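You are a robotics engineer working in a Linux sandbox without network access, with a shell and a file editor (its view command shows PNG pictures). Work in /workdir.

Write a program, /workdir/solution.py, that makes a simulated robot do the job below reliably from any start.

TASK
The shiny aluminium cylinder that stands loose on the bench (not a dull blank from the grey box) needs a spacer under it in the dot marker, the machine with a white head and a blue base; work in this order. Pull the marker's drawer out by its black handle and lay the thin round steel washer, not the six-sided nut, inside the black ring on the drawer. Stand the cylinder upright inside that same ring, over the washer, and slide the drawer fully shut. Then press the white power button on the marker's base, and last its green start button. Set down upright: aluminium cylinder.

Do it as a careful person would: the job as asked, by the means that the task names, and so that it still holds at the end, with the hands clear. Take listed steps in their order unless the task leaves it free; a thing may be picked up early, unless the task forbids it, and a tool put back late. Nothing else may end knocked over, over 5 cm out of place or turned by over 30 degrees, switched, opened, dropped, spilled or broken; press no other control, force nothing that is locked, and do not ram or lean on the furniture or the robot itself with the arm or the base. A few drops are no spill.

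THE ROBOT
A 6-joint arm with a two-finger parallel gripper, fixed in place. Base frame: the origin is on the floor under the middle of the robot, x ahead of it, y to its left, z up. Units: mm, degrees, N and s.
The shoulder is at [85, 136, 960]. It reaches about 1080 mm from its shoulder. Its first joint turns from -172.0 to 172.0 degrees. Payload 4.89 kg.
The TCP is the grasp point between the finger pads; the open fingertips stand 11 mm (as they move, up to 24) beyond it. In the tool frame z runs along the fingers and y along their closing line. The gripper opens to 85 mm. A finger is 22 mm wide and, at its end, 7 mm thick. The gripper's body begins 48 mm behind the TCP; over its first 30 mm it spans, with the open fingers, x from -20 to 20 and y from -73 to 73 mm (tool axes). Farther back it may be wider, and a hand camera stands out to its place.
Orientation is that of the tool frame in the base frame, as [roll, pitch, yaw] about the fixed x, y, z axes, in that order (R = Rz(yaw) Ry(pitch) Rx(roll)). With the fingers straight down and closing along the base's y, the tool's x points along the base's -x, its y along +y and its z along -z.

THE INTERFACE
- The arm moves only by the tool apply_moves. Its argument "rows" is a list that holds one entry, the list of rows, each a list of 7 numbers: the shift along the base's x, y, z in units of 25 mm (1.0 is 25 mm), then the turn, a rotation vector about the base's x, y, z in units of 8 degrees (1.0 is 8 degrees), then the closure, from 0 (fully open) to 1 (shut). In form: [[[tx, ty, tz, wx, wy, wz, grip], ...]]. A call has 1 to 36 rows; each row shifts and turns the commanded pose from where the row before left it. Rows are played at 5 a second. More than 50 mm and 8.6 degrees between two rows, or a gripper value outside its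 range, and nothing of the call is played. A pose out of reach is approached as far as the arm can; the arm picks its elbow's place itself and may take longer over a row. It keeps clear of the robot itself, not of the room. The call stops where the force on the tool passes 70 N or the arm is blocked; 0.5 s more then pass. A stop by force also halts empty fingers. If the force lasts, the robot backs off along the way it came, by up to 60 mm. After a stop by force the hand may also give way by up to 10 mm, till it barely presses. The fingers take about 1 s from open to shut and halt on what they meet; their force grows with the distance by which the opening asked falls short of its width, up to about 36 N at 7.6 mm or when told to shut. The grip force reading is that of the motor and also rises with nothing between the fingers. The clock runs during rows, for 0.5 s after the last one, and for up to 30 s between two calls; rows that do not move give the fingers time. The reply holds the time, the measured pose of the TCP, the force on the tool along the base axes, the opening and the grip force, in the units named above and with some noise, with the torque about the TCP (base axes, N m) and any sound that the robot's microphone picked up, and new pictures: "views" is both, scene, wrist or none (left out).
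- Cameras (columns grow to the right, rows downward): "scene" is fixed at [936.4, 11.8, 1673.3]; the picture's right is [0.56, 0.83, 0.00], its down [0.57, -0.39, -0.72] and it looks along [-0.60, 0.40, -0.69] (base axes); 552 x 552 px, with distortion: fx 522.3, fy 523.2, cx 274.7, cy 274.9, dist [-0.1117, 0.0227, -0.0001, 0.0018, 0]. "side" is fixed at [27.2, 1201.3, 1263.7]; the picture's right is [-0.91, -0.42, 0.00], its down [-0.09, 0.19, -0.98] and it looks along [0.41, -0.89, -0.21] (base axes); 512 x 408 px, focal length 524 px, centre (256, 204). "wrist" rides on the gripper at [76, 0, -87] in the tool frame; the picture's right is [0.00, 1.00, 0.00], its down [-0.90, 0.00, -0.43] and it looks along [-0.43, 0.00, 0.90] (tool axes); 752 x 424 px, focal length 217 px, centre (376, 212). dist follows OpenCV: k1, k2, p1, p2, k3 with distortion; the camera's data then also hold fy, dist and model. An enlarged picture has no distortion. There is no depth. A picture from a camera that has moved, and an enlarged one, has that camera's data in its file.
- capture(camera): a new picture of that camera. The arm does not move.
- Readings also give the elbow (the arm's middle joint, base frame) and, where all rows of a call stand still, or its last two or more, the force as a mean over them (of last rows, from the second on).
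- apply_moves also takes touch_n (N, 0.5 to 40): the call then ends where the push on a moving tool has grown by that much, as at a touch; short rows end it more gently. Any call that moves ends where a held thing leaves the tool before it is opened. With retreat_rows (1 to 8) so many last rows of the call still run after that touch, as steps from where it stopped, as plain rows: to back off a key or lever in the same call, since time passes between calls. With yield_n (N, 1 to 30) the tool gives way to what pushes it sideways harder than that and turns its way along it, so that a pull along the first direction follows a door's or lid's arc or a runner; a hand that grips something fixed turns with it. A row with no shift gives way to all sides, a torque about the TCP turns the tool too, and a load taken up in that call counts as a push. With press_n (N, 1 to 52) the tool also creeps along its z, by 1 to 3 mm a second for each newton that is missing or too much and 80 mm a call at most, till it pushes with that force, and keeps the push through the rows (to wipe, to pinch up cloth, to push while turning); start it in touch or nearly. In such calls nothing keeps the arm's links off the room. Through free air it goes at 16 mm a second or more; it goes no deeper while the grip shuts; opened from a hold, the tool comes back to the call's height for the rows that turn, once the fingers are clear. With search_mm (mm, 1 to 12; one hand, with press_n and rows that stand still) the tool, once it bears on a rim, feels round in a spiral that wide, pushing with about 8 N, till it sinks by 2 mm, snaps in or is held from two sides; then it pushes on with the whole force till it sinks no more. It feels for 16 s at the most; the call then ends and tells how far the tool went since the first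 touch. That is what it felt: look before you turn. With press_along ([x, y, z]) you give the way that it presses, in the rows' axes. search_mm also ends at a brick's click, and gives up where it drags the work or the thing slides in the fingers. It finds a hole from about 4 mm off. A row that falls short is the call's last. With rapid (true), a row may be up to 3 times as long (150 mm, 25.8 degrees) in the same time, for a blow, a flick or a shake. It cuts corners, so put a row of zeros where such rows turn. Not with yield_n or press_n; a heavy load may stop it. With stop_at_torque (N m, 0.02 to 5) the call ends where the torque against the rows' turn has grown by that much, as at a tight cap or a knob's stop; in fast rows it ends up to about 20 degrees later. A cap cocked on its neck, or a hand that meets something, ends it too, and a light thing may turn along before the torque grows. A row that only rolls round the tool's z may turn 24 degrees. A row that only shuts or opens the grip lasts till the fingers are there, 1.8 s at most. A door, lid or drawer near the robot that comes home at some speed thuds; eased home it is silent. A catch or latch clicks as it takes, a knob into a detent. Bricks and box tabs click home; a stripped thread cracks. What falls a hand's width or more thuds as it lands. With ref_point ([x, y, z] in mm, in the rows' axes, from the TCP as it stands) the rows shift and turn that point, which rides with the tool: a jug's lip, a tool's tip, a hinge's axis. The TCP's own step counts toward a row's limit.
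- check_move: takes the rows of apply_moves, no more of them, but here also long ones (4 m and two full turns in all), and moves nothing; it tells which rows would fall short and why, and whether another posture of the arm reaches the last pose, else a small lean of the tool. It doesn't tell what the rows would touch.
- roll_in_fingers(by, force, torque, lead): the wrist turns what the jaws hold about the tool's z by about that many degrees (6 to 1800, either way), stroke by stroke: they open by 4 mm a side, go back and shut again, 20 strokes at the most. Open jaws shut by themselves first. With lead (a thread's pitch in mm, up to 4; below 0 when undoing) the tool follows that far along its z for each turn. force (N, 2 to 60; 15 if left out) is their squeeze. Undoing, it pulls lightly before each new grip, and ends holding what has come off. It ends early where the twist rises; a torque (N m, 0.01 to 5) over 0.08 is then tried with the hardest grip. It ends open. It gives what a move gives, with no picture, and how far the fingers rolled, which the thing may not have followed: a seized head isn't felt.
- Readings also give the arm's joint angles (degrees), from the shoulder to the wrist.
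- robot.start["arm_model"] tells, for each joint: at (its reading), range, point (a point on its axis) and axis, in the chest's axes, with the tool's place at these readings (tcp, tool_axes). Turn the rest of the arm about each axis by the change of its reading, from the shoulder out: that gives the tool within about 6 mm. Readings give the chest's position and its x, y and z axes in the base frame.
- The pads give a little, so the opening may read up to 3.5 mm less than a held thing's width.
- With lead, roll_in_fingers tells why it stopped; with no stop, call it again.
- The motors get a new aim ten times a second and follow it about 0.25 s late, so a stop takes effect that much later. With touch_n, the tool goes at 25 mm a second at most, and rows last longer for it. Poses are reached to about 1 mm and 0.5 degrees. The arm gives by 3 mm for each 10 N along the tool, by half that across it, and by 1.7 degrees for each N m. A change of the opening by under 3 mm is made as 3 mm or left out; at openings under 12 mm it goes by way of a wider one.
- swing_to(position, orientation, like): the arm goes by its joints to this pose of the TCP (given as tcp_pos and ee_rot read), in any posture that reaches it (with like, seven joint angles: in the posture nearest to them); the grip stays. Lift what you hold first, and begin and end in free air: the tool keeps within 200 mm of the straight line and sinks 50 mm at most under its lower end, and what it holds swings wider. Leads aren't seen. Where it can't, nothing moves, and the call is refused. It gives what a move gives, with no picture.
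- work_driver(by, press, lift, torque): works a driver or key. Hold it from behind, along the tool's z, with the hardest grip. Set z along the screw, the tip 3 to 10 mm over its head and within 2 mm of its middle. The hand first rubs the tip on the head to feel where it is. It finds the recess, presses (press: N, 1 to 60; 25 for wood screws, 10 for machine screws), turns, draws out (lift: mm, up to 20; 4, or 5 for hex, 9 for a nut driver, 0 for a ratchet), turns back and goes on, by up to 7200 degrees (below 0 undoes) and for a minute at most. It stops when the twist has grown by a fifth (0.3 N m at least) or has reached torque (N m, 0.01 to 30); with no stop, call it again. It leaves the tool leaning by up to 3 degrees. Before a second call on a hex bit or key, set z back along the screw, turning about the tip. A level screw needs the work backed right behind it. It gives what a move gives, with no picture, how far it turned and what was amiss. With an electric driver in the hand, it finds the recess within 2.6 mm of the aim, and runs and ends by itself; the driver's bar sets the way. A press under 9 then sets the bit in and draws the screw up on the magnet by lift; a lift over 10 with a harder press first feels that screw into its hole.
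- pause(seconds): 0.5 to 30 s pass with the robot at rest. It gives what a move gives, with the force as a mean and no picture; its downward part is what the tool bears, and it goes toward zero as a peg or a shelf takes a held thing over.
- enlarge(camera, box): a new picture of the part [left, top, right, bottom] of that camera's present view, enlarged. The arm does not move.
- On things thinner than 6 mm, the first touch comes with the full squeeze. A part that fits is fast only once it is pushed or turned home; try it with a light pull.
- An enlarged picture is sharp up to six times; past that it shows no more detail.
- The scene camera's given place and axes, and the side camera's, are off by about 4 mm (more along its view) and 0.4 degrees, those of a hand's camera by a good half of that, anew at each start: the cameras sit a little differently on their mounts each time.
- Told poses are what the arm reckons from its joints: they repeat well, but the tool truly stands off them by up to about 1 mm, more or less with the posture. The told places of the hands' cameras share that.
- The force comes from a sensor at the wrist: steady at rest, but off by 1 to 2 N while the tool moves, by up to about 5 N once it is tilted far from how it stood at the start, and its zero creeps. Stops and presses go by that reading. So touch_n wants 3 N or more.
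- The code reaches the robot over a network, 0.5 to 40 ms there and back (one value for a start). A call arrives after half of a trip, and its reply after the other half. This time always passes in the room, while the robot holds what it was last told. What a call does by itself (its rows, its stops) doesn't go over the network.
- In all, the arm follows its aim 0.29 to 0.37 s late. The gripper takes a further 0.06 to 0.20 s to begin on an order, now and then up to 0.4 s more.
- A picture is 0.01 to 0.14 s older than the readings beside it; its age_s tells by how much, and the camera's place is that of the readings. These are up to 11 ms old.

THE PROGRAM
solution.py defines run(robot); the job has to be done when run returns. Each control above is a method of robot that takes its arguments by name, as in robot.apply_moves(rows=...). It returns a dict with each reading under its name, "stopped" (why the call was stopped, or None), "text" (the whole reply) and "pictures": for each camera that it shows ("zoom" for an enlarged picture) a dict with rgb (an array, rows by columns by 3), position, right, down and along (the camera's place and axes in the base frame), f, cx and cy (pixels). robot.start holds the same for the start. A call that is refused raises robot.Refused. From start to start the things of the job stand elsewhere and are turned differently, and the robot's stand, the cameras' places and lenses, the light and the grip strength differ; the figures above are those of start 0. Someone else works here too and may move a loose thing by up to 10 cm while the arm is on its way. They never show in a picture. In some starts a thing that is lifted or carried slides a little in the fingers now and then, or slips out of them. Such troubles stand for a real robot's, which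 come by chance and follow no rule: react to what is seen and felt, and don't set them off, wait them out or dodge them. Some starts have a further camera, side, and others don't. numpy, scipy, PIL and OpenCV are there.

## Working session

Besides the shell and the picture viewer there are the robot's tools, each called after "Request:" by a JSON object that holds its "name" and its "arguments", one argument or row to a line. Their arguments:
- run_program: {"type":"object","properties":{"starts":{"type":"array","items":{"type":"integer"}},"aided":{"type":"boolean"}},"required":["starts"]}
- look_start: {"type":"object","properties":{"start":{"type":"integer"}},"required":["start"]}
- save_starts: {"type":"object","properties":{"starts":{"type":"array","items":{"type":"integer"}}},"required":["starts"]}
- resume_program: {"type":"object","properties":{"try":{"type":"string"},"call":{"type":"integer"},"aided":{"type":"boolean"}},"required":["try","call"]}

Start 0 reads:
t: 0.0
tcp_pos: [470.7, 60.9, 1263.9]
ee_rot: [-180.0, 0.0, 180.0]
force: [0.0, 0.0, 0.0]
torque: [0.0, 0.0, 0.0]
opening: 85.3
grip_force: 0.0
joint angles: [-10.4, -10.5, 0.0, 81.4, 70.9, 90.0, -10.3]
elbow: [-15.1, 21.0, 1377.9]
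chest position: [-0.1, -0.0, 960.1]
chest axes: [[1.0, -0.0002, 0.0], [0.0002, 1.0, 0.0], [0.0, 0.0, 1.0]]
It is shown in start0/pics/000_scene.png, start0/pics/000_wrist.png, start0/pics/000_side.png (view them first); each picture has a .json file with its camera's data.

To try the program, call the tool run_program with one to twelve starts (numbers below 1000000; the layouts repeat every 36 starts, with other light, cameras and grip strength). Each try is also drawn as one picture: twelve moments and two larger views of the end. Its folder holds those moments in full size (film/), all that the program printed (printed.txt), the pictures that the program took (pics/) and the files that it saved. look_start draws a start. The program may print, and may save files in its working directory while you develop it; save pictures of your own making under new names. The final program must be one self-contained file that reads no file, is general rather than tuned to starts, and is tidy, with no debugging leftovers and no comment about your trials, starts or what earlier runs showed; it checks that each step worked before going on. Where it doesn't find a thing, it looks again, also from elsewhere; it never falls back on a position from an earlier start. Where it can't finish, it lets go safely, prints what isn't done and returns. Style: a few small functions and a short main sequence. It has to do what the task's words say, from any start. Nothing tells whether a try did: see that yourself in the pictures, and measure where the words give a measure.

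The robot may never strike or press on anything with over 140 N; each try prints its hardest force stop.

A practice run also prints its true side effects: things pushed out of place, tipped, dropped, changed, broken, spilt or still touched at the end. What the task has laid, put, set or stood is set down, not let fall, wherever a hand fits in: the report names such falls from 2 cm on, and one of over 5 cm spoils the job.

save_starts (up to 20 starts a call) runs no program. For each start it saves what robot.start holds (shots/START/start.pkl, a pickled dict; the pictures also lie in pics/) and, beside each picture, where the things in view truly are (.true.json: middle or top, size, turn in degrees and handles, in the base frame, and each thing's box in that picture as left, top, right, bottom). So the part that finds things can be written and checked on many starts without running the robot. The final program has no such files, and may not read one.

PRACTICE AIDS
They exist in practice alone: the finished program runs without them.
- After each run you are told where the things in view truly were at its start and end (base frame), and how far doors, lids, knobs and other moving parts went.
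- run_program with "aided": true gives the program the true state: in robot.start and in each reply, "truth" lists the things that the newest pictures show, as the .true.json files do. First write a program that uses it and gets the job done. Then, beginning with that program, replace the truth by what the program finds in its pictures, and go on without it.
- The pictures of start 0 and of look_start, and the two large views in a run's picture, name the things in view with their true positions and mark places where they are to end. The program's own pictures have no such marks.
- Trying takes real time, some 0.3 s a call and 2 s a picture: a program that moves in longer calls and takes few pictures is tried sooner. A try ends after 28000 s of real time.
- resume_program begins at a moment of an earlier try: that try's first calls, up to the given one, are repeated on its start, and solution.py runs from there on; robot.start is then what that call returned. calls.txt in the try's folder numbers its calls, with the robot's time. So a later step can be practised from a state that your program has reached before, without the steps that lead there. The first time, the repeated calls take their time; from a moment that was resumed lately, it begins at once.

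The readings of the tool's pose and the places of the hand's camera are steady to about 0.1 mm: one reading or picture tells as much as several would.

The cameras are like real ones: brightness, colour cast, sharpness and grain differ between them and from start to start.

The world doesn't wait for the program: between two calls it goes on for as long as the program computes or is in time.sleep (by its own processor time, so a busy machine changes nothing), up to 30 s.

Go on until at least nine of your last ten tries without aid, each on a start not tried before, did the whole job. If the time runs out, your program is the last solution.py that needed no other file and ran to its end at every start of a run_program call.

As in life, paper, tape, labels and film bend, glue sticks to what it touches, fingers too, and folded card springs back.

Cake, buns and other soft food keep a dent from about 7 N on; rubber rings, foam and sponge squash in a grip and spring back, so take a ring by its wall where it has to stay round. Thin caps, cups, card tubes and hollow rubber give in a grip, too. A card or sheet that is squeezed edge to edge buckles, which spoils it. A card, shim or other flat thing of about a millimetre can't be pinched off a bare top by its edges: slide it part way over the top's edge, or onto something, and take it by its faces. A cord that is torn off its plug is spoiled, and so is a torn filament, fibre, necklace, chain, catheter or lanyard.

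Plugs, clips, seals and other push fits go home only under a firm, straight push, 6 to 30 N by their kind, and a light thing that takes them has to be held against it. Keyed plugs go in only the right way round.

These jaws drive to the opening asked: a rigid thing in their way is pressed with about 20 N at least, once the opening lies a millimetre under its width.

```bash
cd /workdir; ls -laR . | head -50; for f in start0/pics/*.json; do echo $f; cat $f; echo; done; nproc; free -g; python3 -c "import cv2, numpy, scipy, PIL; print(cv2.__version__, numpy.__version__, scipy.__version__, PIL.__version__)"; python3 --version; pip list 2>/dev/null
```

```text
.:
total 16
drwxr-xr-x  4 agent agent 4096 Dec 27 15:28 .
drwxr-xr-x 22 root  root  4096 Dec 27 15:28 ..
drwxr-xr-x  2 agent agent 4096 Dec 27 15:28 pics
drwxr-xr-x  3 agent agent 4096 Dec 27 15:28 start0

./pics:
total 8
drwxr-xr-x 2 agent agent 4096 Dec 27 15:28 .
drwxr-xr-x 4 agent agent 4096 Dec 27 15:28 ..

./start0:
total 12
drwxr-xr-x 3 agent agent 4096 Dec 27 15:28 .
drwxr-xr-x 4 agent agent 4096 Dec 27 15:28 ..
drwxr-xr-x 2 agent agent 4096 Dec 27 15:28 pics

./start0/pics:
total 1148
drwxr-xr-x 2 agent agent   4096 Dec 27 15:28 .
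drwxr-xr-x 3 agent agent   4096 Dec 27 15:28 ..
-rw-r--r-- 1 agent agent    273 Jan  1  1970 000_scene.json
-rw-r--r-- 1 agent agent 356065 Jan  1  1970 000_scene.png
-rw-r--r-- 1 agent agent    196 Jan  1  1970 000_side.json
-rw-r--r-- 1 agent agent 275314 Jan  1  1970 000_side.png
-rw-r--r-- 1 agent agent    191 Jan  1  1970 000_wrist.json
-rw-r--r-- 1 agent agent 516497 Jan  1  1970 000_wrist.png
start0/pics/000_scene.json
{"position": [936.4, 11.8, 1673.3], "right": [0.5584, 0.8296, 0.0], "down": [0.5746, -0.3867, -0.7213], "along": [-0.5984, 0.4028, -0.6926], "f": 522.3, "cx": 274.7, "cy": 274.9, "fy": 523.2, "dist": [-0.1117, 0.0227, -0.0001, 0.0018, 0], "model": "radial", "age_s": 0.019}
start0/pics/000_side.json
{"position": [27.2, 1201.3, 1263.7], "right": [-0.9066, -0.422, 0.0], "down": [-0.0902, 0.1937, -0.9769], "along": [0.4123, -0.8857, -0.2136], "f": 524.4, "cx": 256.0, "cy": 204.0, "age_s": 0.035}
start0/pics/000_wrist.json
{"position": [394.9, 61.0, 1351.8], "right": [0.002, 1.0, 0.0012], "down": [0.9027, -0.0024, 0.4303], "along": [0.4303, 0.0002, -0.9027], "f": 217.0, "cx": 376.0, "cy": 212.0, "age_s": 0.027}
2
               total        used        free      shared  buff/cache   available
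Mem:               3           0           3           0           0           3
Swap:              0           0           0
4.12.0 2.3.5 1.16.1 12.3.0
Python 3.13.15
```

View /workdir/start0/pics/000_scene.png

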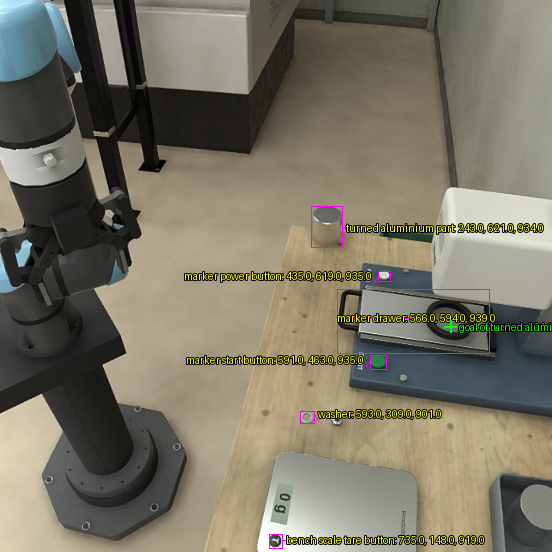

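View /workdir/start0/pics/000_wrist.png

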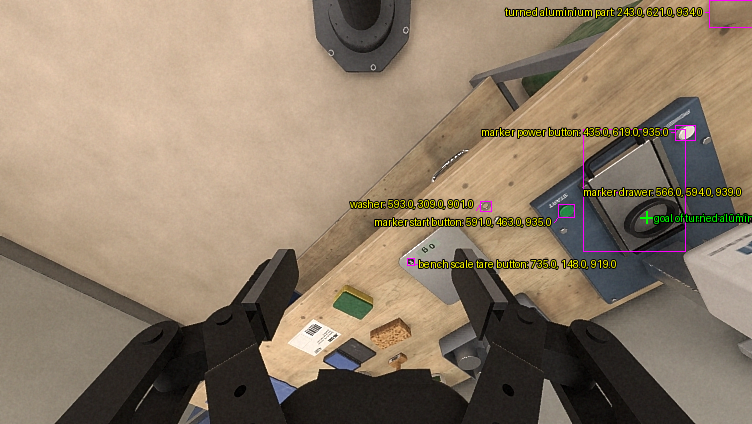

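View /workdir/start0/pics/000_side.png

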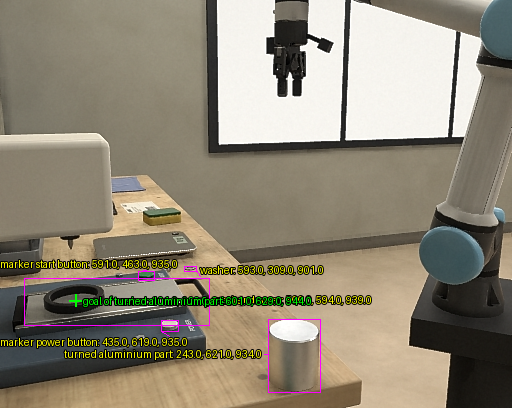

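Request:
{"name": "save_starts", "arguments": {
  "starts": [0,1,2,3,4,5,6,7,8,9,10,11,12,13,14,15,16,17,18,19]
}}

```text
shots/0: start.pkl, pics/000_scene.true.json, pics/000_wrist.true.json, pics/000_side.true.json
shots/1: start.pkl, pics/000_scene.true.json, pics/000_wrist.true.json, pics/000_side.true.json
shots/2: start.pkl, pics/000_scene.true.json, pics/000_wrist.true.json, pics/000_side.true.json
shots/3: start.pkl, pics/000_scene.true.json, pics/000_wrist.true.json, pics/000_side.true.json
shots/4: start.pkl, pics/000_scene.true.json, pics/000_wrist.true.json, pics/000_side.true.json
shots/5: start.pkl, pics/000_scene.true.json, pics/000_wrist.true.json, pics/000_side.true.json
shots/6: start.pkl, pics/000_scene.true.json, pics/000_wrist.true.json, pics/000_side.true.json
shots/7: start.pkl, pics/000_scene.true.json, pics/000_wrist.true.json, pics/000_side.true.json
shots/8: start.pkl, pics/000_scene.true.json, pics/000_wrist.true.json, pics/000_side.true.json
shots/9: start.pkl, pics/000_scene.true.json, pics/000_wrist.true.json, pics/000_side.true.json
shots/10: start.pkl, pics/000_scene.true.json, pics/000_wrist.true.json, pics/000_side.true.json
shots/11: start.pkl, pics/000_scene.true.json, pics/000_wrist.true.json, pics/000_side.true.json
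shots/12: start.pkl, pics/000_scene.true.json, pics/000_wrist.true.json, pics/000_side.true.json
shots/13: start.pkl, pics/000_scene.true.json, pics/000_wrist.true.json, pics/000_side.true.json
shots/14: start.pkl, pics/000_scene.true.json, pics/000_wrist.true.json, pics/000_side.true.json
shots/15: start.pkl, pics/000_scene.true.json, pics/000_wrist.true.json, pics/000_side.true.json
shots/16: start.pkl, pics/000_scene.true.json, pics/000_wrist.true.json, pics/000_side.true.json
shots/17: start.pkl, pics/000_scene.true.json, pics/000_wrist.true.json, pics/000_side.true.json
shots/18: start.pkl, pics/000_scene.true.json, pics/000_wrist.true.json, pics/000_side.true.json
shots/19: start.pkl, pics/000_scene.true.json, pics/000_wrist.true.json, pics/000_side.true.json
```

```bash
cd /workdir; ls shots/0 shots/0/pics; for f in shots/0/pics/*.true.json; do echo $f; cat $f; echo; done; python3 -c "
import pickle
s=pickle.load(open('shots/0/start.pkl','rb'))
for k,v in s.items():
    if k=='pictures':
        for c,p in v.items(): print(c,{a:(b if a!='rgb' else b.shape) for a,b in p.items()})
    else: print(k,v)
"
```

```text
shots/0:
pics
start.pkl

shots/0/pics:
000_scene.json
000_scene.png
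000_scene.true.json
000_side.json
000_side.png
000_side.true.json
000_wrist.json
000_wrist.png
000_wrist.true.json
shots/0/pics/000_scene.true.json
{"time_s": 0.0, "things": [{"name": "marker drawer", "centre": [566.0, 594.0, 939.0], "handles": [[460.0, 488.0, 940.0]], "moves": "slides", "axis": [-0.71, -0.71, 0.0], "now": 0.0, "shut_open": [0.0, 160.0], "box": [337, 289, 489, 353]}, {"name": "washer", "centre": [593.0, 309.0, 901.0], "size": [24.0, 24.0, 3.0], "yaw": 61.0, "tilt": 0, "foot_top_z": [900.0, 903.0], "box": [300, 411, 314, 423]}, {"name": "marker nest", "top": [601.0, 629.0, 944.0], "size": [71.0, 71.0], "yaw": 45.0}, {"name": "turned aluminium part", "centre": [243.0, 621.0, 934.0], "size": [65.0, 65.0, 68.0], "yaw": 131.0, "tilt": 0, "foot_top_z": [900.0, 968.0], "box": [311, 206, 342, 247]}, {"name": "marker power button", "centre": [435.0, 619.0, 935.0], "handles": [[435.0, 619.0, 939.0]], "moves": "slides", "axis": [0.0, 0.0, -1.0], "now": -0.0, "shut_open": [0.0, 4.0], "box": [378, 271, 390, 281]}, {"name": "marker start button", "centre": [591.0, 463.0, 935.0], "handles": [[591.0, 463.0, 939.0]], "moves": "slides", "axis": [0.0, 0.0, -1.0], "now": -0.0, "shut_open": [0.0, 4.0], "box": [370, 355, 386, 369]}, {"name": "bench scale tare button", "centre": [735.0, 148.0, 919.0], "handles": [[735.0, 148.0, 921.0]], "moves": "slides", "axis": [0.0, 0.0, -1.0], "now": -0.0, "shut_open": [0.0, 2.0], "box": [269, 534, 282, 548]}]}
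shots/0/pics/000_side.true.json
{"time_s": 0.0, "things": [{"name": "marker drawer", "centre": [566.0, 594.0, 939.0], "handles": [[460.0, 488.0, 940.0]], "moves": "slides", "axis": [-0.71, -0.71, 0.0], "now": 0.0, "shut_open": [0.0, 160.0], "box": [24, 278, 209, 325]}, {"name": "washer", "centre": [593.0, 309.0, 901.0], "size": [24.0, 24.0, 3.0], "yaw": 61.0, "tilt": 0, "foot_top_z": [900.0, 903.0], "box": [184, 266, 196, 271]}, {"name": "marker nest", "top": [601.0, 629.0, 944.0], "size": [71.0, 71.0], "yaw": 45.0}, {"name": "turned aluminium part", "centre": [243.0, 621.0, 934.0], "size": [65.0, 65.0, 68.0], "yaw": 131.0, "tilt": 0, "foot_top_z": [900.0, 968.0], "box": [268, 319, 320, 392]}, {"name": "marker power button", "centre": [435.0, 619.0, 935.0], "handles": [[435.0, 619.0, 939.0]], "moves": "slides", "axis": [0.0, 0.0, -1.0], "now": -0.0, "shut_open": [0.0, 4.0], "box": [161, 320, 178, 331]}, {"name": "marker start button", "centre": [591.0, 463.0, 935.0], "handles": [[591.0, 463.0, 939.0]], "moves": "slides", "axis": [0.0, 0.0, -1.0], "now": -0.0, "shut_open": [0.0, 4.0], "box": [138, 271, 154, 280]}, {"name": "bench scale tare button", "centre": [735.0, 148.0, 919.0], "handles": [[735.0, 148.0, 921.0]], "moves": "slides", "axis": [0.0, 0.0, -1.0], "now": -0.0, "shut_open": [0.0, 2.0]}]}
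shots/0/pics/000_wrist.true.json
{"time_s": 0.0, "things": [{"name": "marker drawer", "centre": [566.0, 594.0, 939.0], "handles": [[460.0, 488.0, 940.0]], "moves": "slides", "axis": [-0.71, -0.71, 0.0], "now": 0.0, "shut_open": [0.0, 160.0], "box": [583, 129, 685, 251]}, {"name": "washer", "centre": [593.0, 309.0, 901.0], "size": [24.0, 24.0, 3.0], "yaw": 61.0, "tilt": 0, "foot_top_z": [900.0, 903.0], "box": [480, 201, 491, 211]}, {"name": "marker nest", "top": [601.0, 629.0, 944.0], "size": [71.0, 71.0], "yaw": 45.0}, {"name": "turned aluminium part", "centre": [243.0, 621.0, 934.0], "size": [65.0, 65.0, 68.0], "yaw": 131.0, "tilt": 0, "foot_top_z": [900.0, 968.0], "box": [709, 0, 752, 27]}, {"name": "marker power button", "centre": [435.0, 619.0, 935.0], "handles": [[435.0, 619.0, 939.0]], "moves": "slides", "axis": [0.0, 0.0, -1.0], "now": -0.0, "shut_open": [0.0, 4.0], "box": [675, 125, 695, 140]}, {"name": "marker start button", "centre": [591.0, 463.0, 935.0], "handles": [[591.0, 463.0, 939.0]], "moves": "slides", "axis": [0.0, 0.0, -1.0], "now": -0.0, "shut_open": [0.0, 4.0], "box": [558, 204, 574, 217]}, {"name": "bench scale tare button", "centre": [735.0, 148.0, 919.0], "handles": [[735.0, 148.0, 921.0]], "moves": "slides", "axis": [0.0, 0.0, -1.0], "now": -0.0, "shut_open": [0.0, 2.0], "box": [407, 258, 414, 265]}]}
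stopped None
text t: 0.0
tcp_pos: [470.7, 60.9, 1263.9]
ee_rot: [-180.0, 0.0, 180.0]
force: [0.0, 0.0, 0.0]
torque: [0.0, 0.0, 0.0]
opening: 85.3
grip_force: 0.0
joint angles: [-10.4, -10.5, 0.0, 81.4, 70.9, 90.0, -10.3]
elbow: [-15.1, 21.0, 1377.9]
chest position: [-0.1, -0.0, 960.1]
chest axes: [[1.0, -0.0002, 0.0], [0.0002, 1.0, 0.0], [0.0, 0.0, 1.0]]
t 0.0
tcp_pos [470.7, 60.9, 1263.9]
ee_rot [-180.0, 0.0, 180.0]
force [0.0, 0.0, 0.0]
torque [0.0, 0.0, 0.0]
opening 85.3
grip_force 0.0
joint angles [-10.4, -10.5, 0.0, 81.4, 70.9, 90.0, -10.3]
elbow [-15.1, 21.0, 1377.9]
chest position [-0.1, -0.0, 960.1]
chest axes [[1.0, -0.0002, 0.0], [0.0002, 1.0, 0.0], [0.0, 0.0, 1.0]]
scene {'position': array([ 936.4,   11.8, 1673.3]), 'right': array([0.5584, 0.8296, 0.    ]), 'down': array([ 0.5746, -0.3867, -0.7213]), 'along': array([-0.5984,  0.4028, -0.6926]), 'f': 522.3, 'cx': 274.7, 'cy': 274.9, 'fy': 523.2, 'dist': array([-1.117e-01,  2.270e-02, -1.000e-04,  1.800e-03,  0.000e+00]), 'model': 'radial', 'age_s': 0.019, 'rgb': (552, 552, 3)}
wrist {'position': array([ 394.9,   61. , 1351.8]), 'right': array([0.002 , 1.    , 0.0012]), 'down': array([ 0.9027, -0.0024,  0.4303]), 'along': array([ 4.303e-01,  2.000e-04, -9.027e-01]), 'f': 217.0, 'cx': 376.0, 'cy': 212.0, 'age_s': 0.027, 'rgb': (424, 752, 3)}
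side {'position': array([  27.2, 1201.3, 1263.7]), 'right': array([-0.9066, -0.422 ,  0.    ]), 'down': array([-0.0902,  0.1937, -0.9769]), 'along': array([ 0.4123, -0.8857, -0.2136]), 'f': 524.4, 'cx': 256.0, 'cy': 204.0, 'age_s': 0.035, 'rgb': (408, 512, 3)}
arm_model {'at': [-10.38, -10.48, 0.0, 81.41, 70.89, 90.0, -10.34], 'range': [[-170.0, 170.0], [-95.0, 112.0], [0.0, 0.0], [2.0, 164.0], [-66.0, 273.0], [-170.0, 170.0], [-175.0, 175.0]], 'point': [[60.0, 0.0, 0.0], [84.9, 135.7, 0.0], [84.9, 135.7, 0.0], [-14.8, 20.8, 417.9], [349.7, -45.9, 546.0], [372.5, 79.0, 546.0], [470.8, 61.0, 445.9]], 'axis': [[0.0, 0.0, 1.0], [0.1801, 0.9836, 0.0], [0.0, 0.0, 0.0], [0.1801, 0.9836, 0.0], [-0.1801, -0.9836, 0.0], [-0.9836, 0.1801, 0.0007], [-0.0007, 0.0001, -1.0]], 'slides': [False, False, False, False, False, False, False], 'tcp': [470.7, 61.0, 303.9], 'tool_axes': [[-1.0, 0.0006, 0.0007], [0.0006, 1.0, 0.0001], [-0.0007, 0.0001, -1.0]]}
```

```bash
cd /workdir; cat > dev_list.py <<'E'
import pickle, json, glob, sys, numpy as np, os
from PIL import Image
S=sorted(int(os.path.basename(d)) for d in glob.glob('shots/*'))
for i in S:
    s=pickle.load(open(f'shots/{i}/start.pkl','rb'))
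    T={}
    for f in glob.glob(f'shots/{i}/pics/*.true.json'):
        for t in json.load(open(f))['things']:
            T.setdefault(t['name'],t).setdefault('cams',[]).append(f.split('_')[-1].split('.')[0] if 'box' in t else '-')
    print('==',i,s['tcp_pos'],s['ee_rot'],s['chest position'],list(s['pictures']), 'scene',s['pictures']['scene']['position'],s['pictures']['scene']['f'],'wf',s['pictures']['wrist']['f'], s['arm_model']['point'][1])
    for n,t in T.items():
        print('   ',n,{k:v for k,v in t.items() if k not in('name','box','moves','tilt','now')})
E
python3 dev_list.py
```

```text
== 0 [470.7, 60.9, 1263.9] [-180.0, 0.0, 180.0] [-0.1, -0.0, 960.1] ['scene', 'wrist', 'side'] scene [ 936.4   11.8 1673.3] 522.3 wf 217.0 [84.9, 135.7, 0.0]
    marker drawer {'centre': [566.0, 594.0, 939.0], 'handles': [[460.0, 488.0, 940.0]], 'axis': [-0.71, -0.71, 0.0], 'shut_open': [0.0, 160.0], 'cams': ['wrist', 'side', 'scene']}
    washer {'centre': [593.0, 309.0, 901.0], 'size': [24.0, 24.0, 3.0], 'yaw': 61.0, 'foot_top_z': [900.0, 903.0], 'cams': ['wrist', 'side', 'scene']}
    marker nest {'top': [601.0, 629.0, 944.0], 'size': [71.0, 71.0], 'yaw': 45.0, 'cams': ['-', '-', '-']}
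    turned aluminium part {'centre': [243.0, 621.0, 934.0], 'size': [65.0, 65.0, 68.0], 'yaw': 131.0, 'foot_top_z': [900.0, 968.0], 'cams': ['wrist', 'side', 'scene']}
    marker power button {'centre': [435.0, 619.0, 935.0], 'handles': [[435.0, 619.0, 939.0]], 'axis': [0.0, 0.0, -1.0], 'shut_open': [0.0, 4.0], 'cams': ['wrist', 'side', 'scene']}
    marker start button {'centre': [591.0, 463.0, 935.0], 'handles': [[591.0, 463.0, 939.0]], 'axis': [0.0, 0.0, -1.0], 'shut_open': [0.0, 4.0], 'cams': ['wrist', 'side', 'scene']}
    bench scale tare button {'centre': [735.0, 148.0, 919.0], 'handles': [[735.0, 148.0, 921.0]], 'axis': [0.0, 0.0, -1.0], 'shut_open': [0.0, 2.0], 'cams': ['wrist', '-', 'scene']}
== 1 [341.7, 183.2, 1297.9] [-180.0, 0.0, 179.9] [-0.2, -0.1, 959.8] ['scene', 'wrist', 'side'] scene [  93.5  926.4 1679.1] 547.1 wf 217.0 [37.2, 136.1, 0.0]
    marker drawer {'centre': [601.0, 629.0, 939.0], 'handles': [[495.0, 523.0, 940.0]], 'axis': [-0.71, -0.71, 0.0], 'shut_open': [0.0, 160.0], 'cams': ['wrist', 'side', 'scene']}
    washer {'centre': [597.0, 280.0, 901.0], 'size': [24.0, 24.0, 3.0], 'yaw': 25.0, 'foot_top_z': [900.0, 903.0], 'cams': ['wrist', 'side', 'scene']}
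    marker nest {'top': [636.0, 665.0, 944.0], 'size': [71.0, 71.0], 'yaw': 45.0, 'cams': ['-', '-', '-']}
    turned aluminium part {'centre': [328.0, 621.0, 934.0], 'size': [65.0, 65.0, 68.0], 'yaw': 140.0, 'foot_top_z': [900.0, 968.0], 'cams': ['wrist', 'side', 'scene']}
    marker power button {'centre': [470.0, 654.0, 935.0], 'handles': [[470.0, 654.0, 939.0]], 'axis': [0.0, 0.0, -1.0], 'shut_open': [0.0, 4.0], 'cams': ['wrist', 'side', 'scene']}
    marker start button {'centre': [626.0, 499.0, 935.0], 'handles': [[626.0, 499.0, 939.0]], 'axis': [0.0, 0.0, -1.0], 'shut_open': [0.0, 4.0], 'cams': ['wrist', 'side', 'scene']}
== 2 [151.7, 449.4, 1193.5] [180.0, 0.0, 179.9] [-0.2, 0.0, 959.9] ['scene', 'wrist', 'side'] scene [ 801.7 -107.4 1573.9] 584.4 wf 217.0 [-61.3, 65.8, 0.0]
    marker drawer {'centre': [601.0, 629.0, 939.0], 'handles': [[495.0, 523.0, 940.0]], 'axis': [-0.71, -0.71, 0.0], 'shut_open': [0.0, 160.0], 'cams': ['wrist', 'side', 'scene']}
    washer {'centre': [619.0, 307.0, 901.0], 'size': [24.0, 24.0, 3.0], 'yaw': 159.0, 'foot_top_z': [900.0, 903.0], 'cams': ['wrist', 'side', 'scene']}
    marker nest {'top': [637.0, 665.0, 944.0], 'size': [71.0, 71.0], 'yaw': 45.0, 'cams': ['-', '-', '-']}
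    turned aluminium part {'centre': [277.0, 573.0, 934.0], 'size': [65.0, 65.0, 68.0], 'yaw': -133.0, 'foot_top_z': [900.0, 968.0], 'cams': ['wrist', 'side', 'scene']}
    marker power button {'centre': [470.0, 654.0, 935.0], 'handles': [[470.0, 654.0, 939.0]], 'axis': [0.0, 0.0, -1.0], 'shut_open': [0.0, 4.0], 'cams': ['-', 'side', 'scene']}
    marker start button {'centre': [626.0, 498.0, 935.0], 'handles': [[626.0, 498.0, 939.0]], 'axis': [0.0, 0.0, -1.0], 'shut_open': [0.0, 4.0], 'cams': ['wrist', 'side', 'scene']}
== 3 [324.3, 213.5, 1253.1] [-180.0, 0.2, -179.9] [-0.2, 0.1, 960.2] ['scene', 'wrist', 'side'] scene [ 137.8  772.2 1701.8] 524.8 wf 217.0 [22.5, 132.8, 0.0]
    marker drawer {'centre': [636.0, 594.0, 939.0], 'handles': [[530.0, 488.0, 940.0]], 'axis': [-0.71, -0.71, 0.0], 'shut_open': [0.0, 160.0], 'cams': ['wrist', 'side', 'scene']}
    washer {'centre': [645.0, 233.0, 901.0], 'size': [24.0, 24.0, 3.0], 'yaw': 89.0, 'foot_top_z': [900.0, 903.0], 'cams': ['wrist', 'side', 'scene']}
    marker nest {'top': [672.0, 629.0, 944.0], 'size': [71.0, 71.0], 'yaw': 45.0, 'cams': ['-', '-', '-']}
    turned aluminium part {'centre': [411.0, 558.0, 934.0], 'size': [65.0, 65.0, 68.0], 'yaw': 41.0, 'foot_top_z': [900.0, 968.0], 'cams': ['wrist', 'side', 'scene']}
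    marker power button {'centre': [506.0, 619.0, 935.0], 'handles': [[506.0, 619.0, 939.0]], 'axis': [0.0, 0.0, -1.0], 'shut_open': [0.0, 4.0], 'cams': ['wrist', 'side', 'scene']}
    marker start button {'centre': [661.0, 463.0, 935.0], 'handles': [[661.0, 463.0, 939.0]], 'axis': [0.0, 0.0, -1.0], 'shut_open': [0.0, 4.0], 'cams': ['-', 'side', 'scene']}
== 4 [263.7, 373.0, 1256.6] [179.9, 0.2, -180.0] [0.1, -0.1, 960.1] ['scene', 'wrist', 'side'] scene [1134.1  257.4 1490.5] 512.7 wf 217.0 [-34.1, 100.9, 0.0]
    marker drawer {'centre': [601.0, 558.0, 939.0], 'handles': [[495.0, 452.0, 940.0]], 'axis': [-0.71, -0.71, 0.0], 'shut_open': [0.0, 160.0], 'cams': ['wrist', 'side', 'scene']}
    washer {'centre': [578.0, 259.0, 901.0], 'size': [24.0, 24.0, 3.0], 'yaw': 122.0, 'foot_top_z': [900.0, 903.0], 'cams': ['wrist', 'side', 'scene']}
    marker nest {'top': [637.0, 594.0, 944.0], 'size': [71.0, 71.0], 'yaw': 45.0, 'cams': ['-', '-', '-']}
    turned aluminium part {'centre': [286.0, 526.0, 934.0], 'size': [65.0, 65.0, 68.0], 'yaw': 45.0, 'foot_top_z': [900.0, 968.0], 'cams': ['wrist', 'side', 'scene']}
    marker power button {'centre': [470.0, 583.0, 935.0], 'handles': [[470.0, 583.0, 939.0]], 'axis': [0.0, 0.0, -1.0], 'shut_open': [0.0, 4.0], 'cams': ['wrist', 'side', 'scene']}
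    marker start button {'centre': [626.0, 428.0, 935.0], 'handles': [[626.0, 428.0, 939.0]], 'axis': [0.0, 0.0, -1.0], 'shut_open': [0.0, 4.0], 'cams': ['wrist', 'side', 'scene']}
== 5 [421.7, 218.6, 1249.3] [-180.0, 0.0, 180.0] [-0.0, -0.1, 959.8] ['scene', 'wrist', 'side'] scene [ 928.6   96.5 1519.6] 531.3 wf 217.0 [29.7, 134.6, 0.0]
    marker drawer {'centre': [530.0, 629.0, 939.0], 'handles': [[424.0, 523.0, 940.0]], 'axis': [-0.71, -0.71, 0.0], 'shut_open': [0.0, 160.0], 'cams': ['wrist', 'side', 'scene']}
    washer {'centre': [575.0, 365.0, 901.0], 'size': [24.0, 24.0, 3.0], 'yaw': 169.0, 'foot_top_z': [900.0, 903.0], 'cams': ['wrist', 'side', 'scene']}
    marker nest {'top': [566.0, 665.0, 944.0], 'size': [71.0, 71.0], 'yaw': 45.0, 'cams': ['-', '-', '-']}
    turned aluminium part {'centre': [260.0, 624.0, 934.0], 'size': [65.0, 65.0, 68.0], 'yaw': -140.0, 'foot_top_z': [900.0, 968.0], 'cams': ['wrist', 'side', 'scene']}
    marker power button {'centre': [400.0, 654.0, 935.0], 'handles': [[400.0, 654.0, 939.0]], 'axis': [0.0, 0.0, -1.0], 'shut_open': [0.0, 4.0], 'cams': ['wrist', 'side', 'scene']}
    marker start button {'centre': [555.0, 498.0, 935.0], 'handles': [[555.0, 498.0, 939.0]], 'axis': [0.0, 0.0, -1.0], 'shut_open': [0.0, 4.0], 'cams': ['wrist', 'side', 'scene']}
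    bench scale tare button {'centre': [699.0, 183.0, 919.0], 'handles': [[699.0, 183.0, 921.0]], 'axis': [0.0, 0.0, -1.0], 'shut_open': [0.0, 2.0], 'cams': ['wrist', '-', '-']}
== 6 [456.4, 128.2, 1239.9] [-179.8, 0.2, 180.0] [0.2, -0.0, 959.9] ['scene', 'wrist', 'side'] scene [1030.9  373.3 1705.9] 533.5 wf 217.0 [61.7, 138.0, 0.0]
    marker drawer {'centre': [601.0, 629.0, 939.0], 'handles': [[495.0, 523.0, 940.0]], 'axis': [-0.71, -0.71, 0.0], 'shut_open': [0.0, 160.0], 'cams': ['wrist', 'side', 'scene']}
    washer {'centre': [627.0, 291.0, 901.0], 'size': [24.0, 24.0, 3.0], 'yaw': 3.0, 'foot_top_z': [900.0, 903.0], 'cams': ['wrist', 'side', 'scene']}
    marker nest {'top': [637.0, 665.0, 944.0], 'size': [71.0, 71.0], 'yaw': 45.0, 'cams': ['-', '-', '-']}
    turned aluminium part {'centre': [388.0, 551.0, 934.0], 'size': [65.0, 65.0, 68.0], 'yaw': -134.0, 'foot_top_z': [900.0, 968.0], 'cams': ['wrist', 'side', 'scene']}
    marker power button {'centre': [470.0, 654.0, 935.0], 'handles': [[470.0, 654.0, 939.0]], 'axis': [0.0, 0.0, -1.0], 'shut_open': [0.0, 4.0], 'cams': ['wrist', 'side', 'scene']}
    marker start button {'centre': [626.0, 498.0, 935.0], 'handles': [[626.0, 498.0, 939.0]], 'axis': [0.0, 0.0, -1.0], 'shut_open': [0.0, 4.0], 'cams': ['wrist', 'side', 'scene']}
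== 7 [83.9, 440.8, 1203.4] [180.0, 0.0, -180.0] [0.0, -0.1, 960.0] ['scene', 'wrist', 'side'] scene [1300.3    2.1 1687. ] 654.3 wf 217.0 [-69.0, 49.0, 0.0]
    marker drawer {'centre': [601.0, 700.0, 939.0], 'handles': [[495.0, 594.0, 940.0]], 'axis': [-0.71, -0.71, 0.0], 'shut_open': [0.0, 160.0], 'cams': ['wrist', 'side', 'scene']}
    washer {'centre': [577.0, 462.0, 901.0], 'size': [24.0, 24.0, 3.0], 'yaw': 66.0, 'foot_top_z': [900.0, 903.0], 'cams': ['wrist', 'side', 'scene']}
    marker nest {'top': [636.0, 735.0, 944.0], 'size': [71.0, 71.0], 'yaw': 45.0, 'cams': ['-', '-', '-']}
    turned aluminium part {'centre': [351.0, 602.0, 934.0], 'size': [65.0, 65.0, 68.0], 'yaw': -132.0, 'foot_top_z': [900.0, 968.0], 'cams': ['wrist', 'side', 'scene']}
    marker power button {'centre': [470.0, 725.0, 935.0], 'handles': [[470.0, 725.0, 939.0]], 'axis': [0.0, 0.0, -1.0], 'shut_open': [0.0, 4.0], 'cams': ['-', 'side', 'scene']}
    marker start button {'centre': [626.0, 569.0, 935.0], 'handles': [[626.0, 569.0, 939.0]], 'axis': [0.0, 0.0, -1.0], 'shut_open': [0.0, 4.0], 'cams': ['-', 'side', 'scene']}
== 8 [112.1, 461.1, 1194.0] [-180.0, 0.0, 179.9] [0.0, -0.1, 960.0] ['scene', 'wrist', 'side'] scene [ 917.9   44.8 1507.9] 480.9 wf 217.0 [-66.9, 54.3, 0.0]
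    marker drawer {'centre': [636.0, 664.0, 939.0], 'handles': [[530.0, 559.0, 940.0]], 'axis': [-0.71, -0.71, 0.0], 'shut_open': [0.0, 160.0], 'cams': ['wrist', 'side', 'scene']}
    washer {'centre': [508.0, 394.0, 901.0], 'size': [24.0, 24.0, 3.0], 'yaw': -7.0, 'foot_top_z': [900.0, 903.0], 'cams': ['wrist', 'side', 'scene']}
    marker nest {'top': [672.0, 700.0, 944.0], 'size': [71.0, 71.0], 'yaw': 45.0, 'cams': ['-', '-', '-']}
    turned aluminium part {'centre': [364.0, 568.0, 934.0], 'size': [65.0, 65.0, 68.0], 'yaw': 130.0, 'foot_top_z': [900.0, 968.0], 'cams': ['wrist', 'side', 'scene']}
    marker power button {'centre': [506.0, 689.0, 935.0], 'handles': [[506.0, 689.0, 939.0]], 'axis': [0.0, 0.0, -1.0], 'shut_open': [0.0, 4.0], 'cams': ['-', 'side', 'scene']}
    marker start button {'centre': [661.0, 534.0, 935.0], 'handles': [[661.0, 534.0, 939.0]], 'axis': [0.0, 0.0, -1.0], 'shut_open': [0.0, 4.0], 'cams': ['-', 'side', 'scene']}
== 9 [217.4, 421.5, 1254.9] [-180.0, 0.0, 180.0] [-0.1, 0.1, 960.0] ['scene', 'wrist', 'side'] scene [ 479.6   40.2 1670.1] 532.3 wf 217.0 [-49.0, 84.6, 0.0]
    marker drawer {'centre': [601.0, 629.0, 939.0], 'handles': [[495.0, 523.0, 940.0]], 'axis': [-0.71, -0.71, 0.0], 'shut_open': [0.0, 160.0], 'cams': ['wrist', 'side', 'scene']}
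    washer {'centre': [590.0, 426.0, 901.0], 'size': [24.0, 24.0, 3.0], 'yaw': -172.0, 'foot_top_z': [900.0, 903.0], 'cams': ['wrist', '-', 'scene']}
    marker nest {'top': [636.0, 665.0, 944.0], 'size': [71.0, 71.0], 'yaw': 45.0, 'cams': ['-', '-', '-']}
    turned aluminium part {'centre': [397.0, 769.0, 934.0], 'size': [65.0, 65.0, 68.0], 'yaw': 43.0, 'foot_top_z': [900.0, 968.0], 'cams': ['wrist', 'side', 'scene']}
    marker power button {'centre': [470.0, 654.0, 935.0], 'handles': [[470.0, 654.0, 939.0]], 'axis': [0.0, 0.0, -1.0], 'shut_open': [0.0, 4.0], 'cams': ['-', 'side', 'scene']}
    marker start button {'centre': [626.0, 499.0, 935.0], 'handles': [[626.0, 499.0, 939.0]], 'axis': [0.0, 0.0, -1.0], 'shut_open': [0.0, 4.0], 'cams': ['wrist', 'side', 'scene']}
== 10 [178.2, 439.8, 1189.8] [-179.9, -0.1, -180.0] [0.0, -0.1, 960.1] ['scene', 'wrist', 'side'] scene [ 558.  -185.4 1568.1] 548.2 wf 217.0 [-56.9, 73.4, 0.0]
    marker drawer {'centre': [601.0, 559.0, 939.0], 'handles': [[495.0, 453.0, 940.0]], 'axis': [-0.71, -0.71, 0.0], 'shut_open': [0.0, 160.0], 'cams': ['wrist', 'side', 'scene']}
    washer {'centre': [685.0, 282.0, 901.0], 'size': [24.0, 24.0, 3.0], 'yaw': 58.0, 'foot_top_z': [900.0, 903.0], 'cams': ['wrist', 'side', 'scene']}
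    marker nest {'top': [636.0, 594.0, 944.0], 'size': [71.0, 71.0], 'yaw': 45.0, 'cams': ['-', '-', '-']}
    turned aluminium part {'centre': [339.0, 647.0, 934.0], 'size': [65.0, 65.0, 68.0], 'yaw': -139.0, 'foot_top_z': [900.0, 968.0], 'cams': ['wrist', 'side', 'scene']}
    marker power button {'centre': [470.0, 583.0, 935.0], 'handles': [[470.0, 583.0, 939.0]], 'axis': [0.0, 0.0, -1.0], 'shut_open': [0.0, 4.0], 'cams': ['wrist', 'side', 'scene']}
    marker start button {'centre': [626.0, 428.0, 935.0], 'handles': [[626.0, 428.0, 939.0]], 'axis': [0.0, 0.0, -1.0], 'shut_open': [0.0, 4.0], 'cams': ['wrist', 'side', 'scene']}
== 11 [409.9, 209.0, 1280.8] [-180.0, 0.0, 179.9] [-0.1, -0.1, 960.1] ['scene', 'wrist', 'side'] scene [ 820.4   83.2 1742.1] 566.0 wf 217.0 [32.1, 135.2, 0.0]
    marker drawer {'centre': [636.0, 594.0, 939.0], 'handles': [[530.0, 488.0, 940.0]], 'axis': [-0.71, -0.71, 0.0], 'shut_open': [0.0, 160.0], 'cams': ['wrist', 'side', 'scene']}
    washer {'centre': [668.0, 282.0, 901.0], 'size': [24.0, 24.0, 3.0], 'yaw': 145.0, 'foot_top_z': [900.0, 903.0], 'cams': ['wrist', 'side', 'scene']}
    marker nest {'top': [672.0, 629.0, 944.0], 'size': [71.0, 71.0], 'yaw': 45.0, 'cams': ['-', '-', '-']}
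    turned aluminium part {'centre': [338.0, 626.0, 934.0], 'size': [65.0, 65.0, 68.0], 'yaw': -138.0, 'foot_top_z': [900.0, 968.0], 'cams': ['wrist', 'side', 'scene']}
    marker power button {'centre': [506.0, 619.0, 935.0], 'handles': [[506.0, 619.0, 939.0]], 'axis': [0.0, 0.0, -1.0], 'shut_open': [0.0, 4.0], 'cams': ['wrist', 'side', 'scene']}
    marker start button {'centre': [661.0, 463.0, 935.0], 'handles': [[661.0, 463.0, 939.0]], 'axis': [0.0, 0.0, -1.0], 'shut_open': [0.0, 4.0], 'cams': ['-', 'side', 'scene']}
== 12 [223.8, 393.3, 1259.9] [180.0, 0.0, -180.0] [0.0, -0.1, 959.9] ['scene', 'wrist', 'side'] scene [1080.5  336.1 1617.5] 511.2 wf 217.0 [-44.2, 90.5, 0.0]
    marker drawer {'centre': [601.0, 629.0, 939.0], 'handles': [[495.0, 523.0, 940.0]], 'axis': [-0.71, -0.71, 0.0], 'shut_open': [0.0, 160.0], 'cams': ['wrist', 'side', 'scene']}
    washer {'centre': [610.0, 313.0, 901.0], 'size': [24.0, 24.0, 3.0], 'yaw': -173.0, 'foot_top_z': [900.0, 903.0], 'cams': ['wrist', 'side', 'scene']}
    marker nest {'top': [637.0, 665.0, 944.0], 'size': [71.0, 71.0], 'yaw': 45.0, 'cams': ['-', '-', '-']}
    turned aluminium part {'centre': [305.0, 685.0, 934.0], 'size': [65.0, 65.0, 68.0], 'yaw': 45.0, 'foot_top_z': [900.0, 968.0], 'cams': ['wrist', 'side', 'scene']}
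    marker power button {'centre': [470.0, 654.0, 935.0], 'handles': [[470.0, 654.0, 939.0]], 'axis': [0.0, 0.0, -1.0], 'shut_open': [0.0, 4.0], 'cams': ['-', 'side', 'scene']}
    marker start button {'centre': [626.0, 498.0, 935.0], 'handles': [[626.0, 498.0, 939.0]], 'axis': [0.0, 0.0, -1.0], 'shut_open': [0.0, 4.0], 'cams': ['wrist', 'side', 'scene']}
== 13 [210.7, 377.7, 1245.2] [180.0, 0.0, 179.9] [0.0, 0.0, 960.0] ['scene', 'wrist', 'side'] scene [ 606.4 -137.3 1656.7] 595.1 wf 217.0 [-44.2, 90.5, 0.0]
    marker drawer {'centre': [601.0, 629.0, 939.0], 'handles': [[495.0, 523.0, 940.0]], 'axis': [-0.71, -0.71, 0.0], 'shut_open': [0.0, 160.0], 'cams': ['wrist', 'side', 'scene']}
    washer {'centre': [595.0, 271.0, 901.0], 'size': [24.0, 24.0, 3.0], 'yaw': -133.0, 'foot_top_z': [900.0, 903.0], 'cams': ['wrist', 'side', 'scene']}
    marker nest {'top': [637.0, 665.0, 944.0], 'size': [71.0, 71.0], 'yaw': 45.0, 'cams': ['-', '-', '-']}
    turned aluminium part {'centre': [315.0, 675.0, 934.0], 'size': [65.0, 65.0, 68.0], 'yaw': 45.0, 'foot_top_z': [900.0, 968.0], 'cams': ['wrist', 'side', 'scene']}
    marker power button {'centre': [470.0, 654.0, 935.0], 'handles': [[470.0, 654.0, 939.0]], 'axis': [0.0, 0.0, -1.0], 'shut_open': [0.0, 4.0], 'cams': ['wrist', 'side', 'scene']}
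    marker start button {'centre': [626.0, 498.0, 935.0], 'handles': [[626.0, 498.0, 939.0]], 'axis': [0.0, 0.0, -1.0], 'shut_open': [0.0, 4.0], 'cams': ['wrist', 'side', 'scene']}
== 14 [128.4, 431.2, 1191.9] [-180.0, 0.0, 179.9] [0.2, -0.0, 959.9] ['scene', 'wrist', 'side'] scene [ -73.   918.5 1560.4] 484.0 wf 217.0 [-63.1, 62.4, 0.0]
    marker drawer {'centre': [601.0, 629.0, 939.0], 'handles': [[495.0, 523.0, 940.0]], 'axis': [-0.71, -0.71, 0.0], 'shut_open': [0.0, 160.0], 'cams': ['wrist', 'side', 'scene']}
    washer {'centre': [588.0, 438.0, 901.0], 'size': [24.0, 24.0, 3.0], 'yaw': 82.0, 'foot_top_z': [900.0, 903.0], 'cams': ['wrist', 'side', 'scene']}
    marker nest {'top': [637.0, 665.0, 944.0], 'size': [71.0, 71.0], 'yaw': 45.0, 'cams': ['-', '-', '-']}
    turned aluminium part {'centre': [484.0, 781.0, 934.0], 'size': [65.0, 65.0, 68.0], 'yaw': 48.0, 'foot_top_z': [900.0, 968.0], 'cams': ['wrist', 'side', 'scene']}
    marker power button {'centre': [470.0, 654.0, 935.0], 'handles': [[470.0, 654.0, 939.0]], 'axis': [0.0, 0.0, -1.0], 'shut_open': [0.0, 4.0], 'cams': ['-', 'side', 'scene']}
    marker start button {'centre': [626.0, 498.0, 935.0], 'handles': [[626.0, 498.0, 939.0]], 'axis': [0.0, 0.0, -1.0], 'shut_open': [0.0, 4.0], 'cams': ['wrist', 'side', 'scene']}
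== 15 [315.9, 353.5, 1249.2] [180.0, 0.0, -180.0] [-0.0, 0.1, 960.1] ['scene', 'wrist', 'side'] scene [ 707.6 -226.9 1562.6] 577.5 wf 217.0 [-21.5, 111.3, 0.0]
    marker drawer {'centre': [601.0, 629.0, 939.0], 'handles': [[495.0, 523.0, 940.0]], 'axis': [-0.71, -0.71, 0.0], 'shut_open': [0.0, 160.0], 'cams': ['wrist', 'side', 'scene']}
    washer {'centre': [622.0, 231.0, 901.0], 'size': [24.0, 24.0, 3.0], 'yaw': -15.0, 'foot_top_z': [900.0, 903.0], 'cams': ['wrist', 'side', 'scene']}
    marker nest {'top': [637.0, 665.0, 944.0], 'size': [71.0, 71.0], 'yaw': 45.0, 'cams': ['-', '-', '-']}
    turned aluminium part {'centre': [337.0, 678.0, 934.0], 'size': [65.0, 65.0, 68.0], 'yaw': -137.0, 'foot_top_z': [900.0, 968.0], 'cams': ['wrist', 'side', 'scene']}
    marker power button {'centre': [470.0, 654.0, 935.0], 'handles': [[470.0, 654.0, 939.0]], 'axis': [0.0, 0.0, -1.0], 'shut_open': [0.0, 4.0], 'cams': ['wrist', 'side', 'scene']}
    marker start button {'centre': [626.0, 498.0, 935.0], 'handles': [[626.0, 498.0, 939.0]], 'axis': [0.0, 0.0, -1.0], 'shut_open': [0.0, 4.0], 'cams': ['wrist', 'side', 'scene']}
== 16 [281.3, 382.4, 1231.5] [179.8, 0.1, 179.9] [-0.1, 0.1, 959.9] ['scene', 'wrist', 'side'] scene [1381.2   34.4 1757.9] 654.3 wf 217.0 [-32.9, 102.1, 0.0]
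    marker drawer {'centre': [636.0, 594.0, 939.0], 'handles': [[530.0, 488.0, 940.0]], 'axis': [-0.71, -0.71, 0.0], 'shut_open': [0.0, 160.0], 'cams': ['wrist', 'side', 'scene']}
    washer {'centre': [640.0, 249.0, 901.0], 'size': [24.0, 24.0, 3.0], 'yaw': -147.0, 'foot_top_z': [900.0, 903.0], 'cams': ['wrist', 'side', 'scene']}
    marker nest {'top': [672.0, 629.0, 944.0], 'size': [71.0, 71.0], 'yaw': 45.0, 'cams': ['-', '-', '-']}
    turned aluminium part {'centre': [297.0, 570.0, 934.0], 'size': [65.0, 65.0, 68.0], 'yaw': 130.0, 'foot_top_z': [900.0, 968.0], 'cams': ['wrist', 'side', 'scene']}
    marker power button {'centre': [506.0, 619.0, 935.0], 'handles': [[506.0, 619.0, 939.0]], 'axis': [0.0, 0.0, -1.0], 'shut_open': [0.0, 4.0], 'cams': ['wrist', 'side', 'scene']}
    marker start button {'centre': [661.0, 463.0, 935.0], 'handles': [[661.0, 463.0, 939.0]], 'axis': [0.0, 0.0, -1.0], 'shut_open': [0.0, 4.0], 'cams': ['wrist', 'side', 'scene']}
== 17 [386.8, 350.9, 1190.7] [-180.0, 0.0, -180.0] [0.0, 0.0, 960.1] ['scene', 'wrist', 'side'] scene [ 742.1 -218.4 1514.7] 592.1 wf 217.0 [-10.7, 118.5, 0.0]
    marker drawer {'centre': [601.0, 629.0, 939.0], 'handles': [[495.0, 523.0, 940.0]], 'axis': [-0.71, -0.71, 0.0], 'shut_open': [0.0, 160.0], 'cams': ['wrist', 'side', 'scene']}
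    washer {'centre': [602.0, 252.0, 901.0], 'size': [24.0, 24.0, 3.0], 'yaw': 135.0, 'foot_top_z': [900.0, 903.0], 'cams': ['wrist', 'side', 'scene']}
    marker nest {'top': [637.0, 665.0, 944.0], 'size': [71.0, 71.0], 'yaw': 45.0, 'cams': ['-', '-', '-']}
    turned aluminium part {'centre': [329.0, 665.0, 934.0], 'size': [65.0, 65.0, 68.0], 'yaw': 135.0, 'foot_top_z': [900.0, 968.0], 'cams': ['wrist', 'side', 'scene']}
    marker power button {'centre': [470.0, 654.0, 935.0], 'handles': [[470.0, 654.0, 939.0]], 'axis': [0.0, 0.0, -1.0], 'shut_open': [0.0, 4.0], 'cams': ['wrist', 'side', 'scene']}
    marker start button {'centre': [626.0, 498.0, 935.0], 'handles': [[626.0, 498.0, 939.0]], 'axis': [0.0, 0.0, -1.0], 'shut_open': [0.0, 4.0], 'cams': ['wrist', 'side', 'scene']}
== 18 [423.9, 152.0, 1216.8] [180.0, 0.0, -179.9] [-0.0, 0.1, 959.9] ['scene', 'wrist', 'side'] scene [-135.6 1244.7 1836.7] 654.3 wf 217.0 [53.2, 137.8, 0.0]
    marker drawer {'centre': [601.0, 629.0, 939.0], 'handles': [[495.0, 523.0, 940.0]], 'axis': [-0.71, -0.71, 0.0], 'shut_open': [0.0, 160.0], 'cams': ['wrist', 'side', 'scene']}
    washer {'centre': [584.0, 385.0, 901.0], 'size': [24.0, 24.0, 3.0], 'yaw': 139.0, 'foot_top_z': [900.0, 903.0], 'cams': ['wrist', 'side', 'scene']}
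    marker nest {'top': [637.0, 665.0, 944.0], 'size': [71.0, 71.0], 'yaw': 45.0, 'cams': ['-', '-', '-']}
    turned aluminium part {'centre': [445.0, 818.0, 934.0], 'size': [65.0, 65.0, 68.0], 'yaw': 134.0, 'foot_top_z': [900.0, 968.0], 'cams': ['wrist', 'side', 'scene']}
    marker power button {'centre': [470.0, 654.0, 935.0], 'handles': [[470.0, 654.0, 939.0]], 'axis': [0.0, 0.0, -1.0], 'shut_open': [0.0, 4.0], 'cams': ['wrist', 'side', 'scene']}
    marker start button {'centre': [626.0, 498.0, 935.0], 'handles': [[626.0, 498.0, 939.0]], 'axis': [0.0, 0.0, -1.0], 'shut_open': [0.0, 4.0], 'cams': ['wrist', 'side', 'scene']}
== 19 [20.6, 387.6, 1292.7] [179.9, 0.0, 180.0] [0.0, -0.1, 960.0] ['scene', 'wrist', 'side'] scene [ 948.9 -229.  1592.5] 556.3 wf 217.0 [-73.7, 34.2, 0.0]
    marker drawer {'centre': [636.0, 594.0, 939.0], 'handles': [[530.0, 488.0, 940.0]], 'axis': [-0.71, -0.71, 0.0], 'shut_open': [0.0, 160.0], 'cams': ['wrist', 'side', 'scene']}
    washer {'centre': [659.0, 192.0, 901.0], 'size': [24.0, 24.0, 3.0], 'yaw': -55.0, 'foot_top_z': [900.0, 903.0], 'cams': ['-', 'side', 'scene']}
    marker nest {'top': [672.0, 629.0, 944.0], 'size': [71.0, 71.0], 'yaw': 45.0, 'cams': ['-', '-', '-']}
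    turned aluminium part {'centre': [343.0, 602.0, 934.0], 'size': [65.0, 65.0, 68.0], 'yaw': 41.0, 'foot_top_z': [900.0, 968.0], 'cams': ['wrist', 'side', 'scene']}
    marker power button {'centre': [506.0, 619.0, 935.0], 'handles': [[506.0, 619.0, 939.0]], 'axis': [0.0, 0.0, -1.0], 'shut_open': [0.0, 4.0], 'cams': ['wrist', 'side', 'scene']}
    marker start button {'centre': [661.0, 463.0, 935.0], 'handles': [[661.0, 463.0, 939.0]], 'axis': [0.0, 0.0, -1.0], 'shut_open': [0.0, 4.0], 'cams': ['-', 'side', 'scene']}
```

```bash
cd /workdir; mkdir -p view; cat > dev_mont.py <<'E'
import pickle, sys, numpy as np, cv2
def mont(ims, cols):
    h=max(i.shape[0] for i in ims); w=max(i.shape[1] for i in ims)
    rows=(len(ims)+cols-1)//cols
    M=np.zeros((rows*h,cols*w,3),np.uint8)
    for k,i in enumerate(ims):
        M[k//cols*h:k//cols*h+i.shape[0],k%cols*w:k%cols*w+i.shape[1]]=i
    return M
if __name__=='__main__':
    cam=sys.argv[1]; cols=int(sys.argv[2]); out=sys.argv[3]
    ims=[]
    for i in sys.argv[4:]:
        s=pickle.load(open(f'shots/{i}/start.pkl','rb'))
        if cam not in s['pictures']: continue
        im=s['pictures'][cam]['rgb'][...,::-1].copy()
        cv2.putText(im,i,(5,25),0,0.9,(0,0,255),2)
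        ims.append(im)
    cv2.imwrite(out,mont(ims,cols))
E
python3 dev_mont.py scene 3 view/s1.png 1 2 3 4 5 6 7 8 9; python3 dev_mont.py scene 3 view/s2.png 10 11 12 13 14 15 16 17 18
```

```text
(no output)
```

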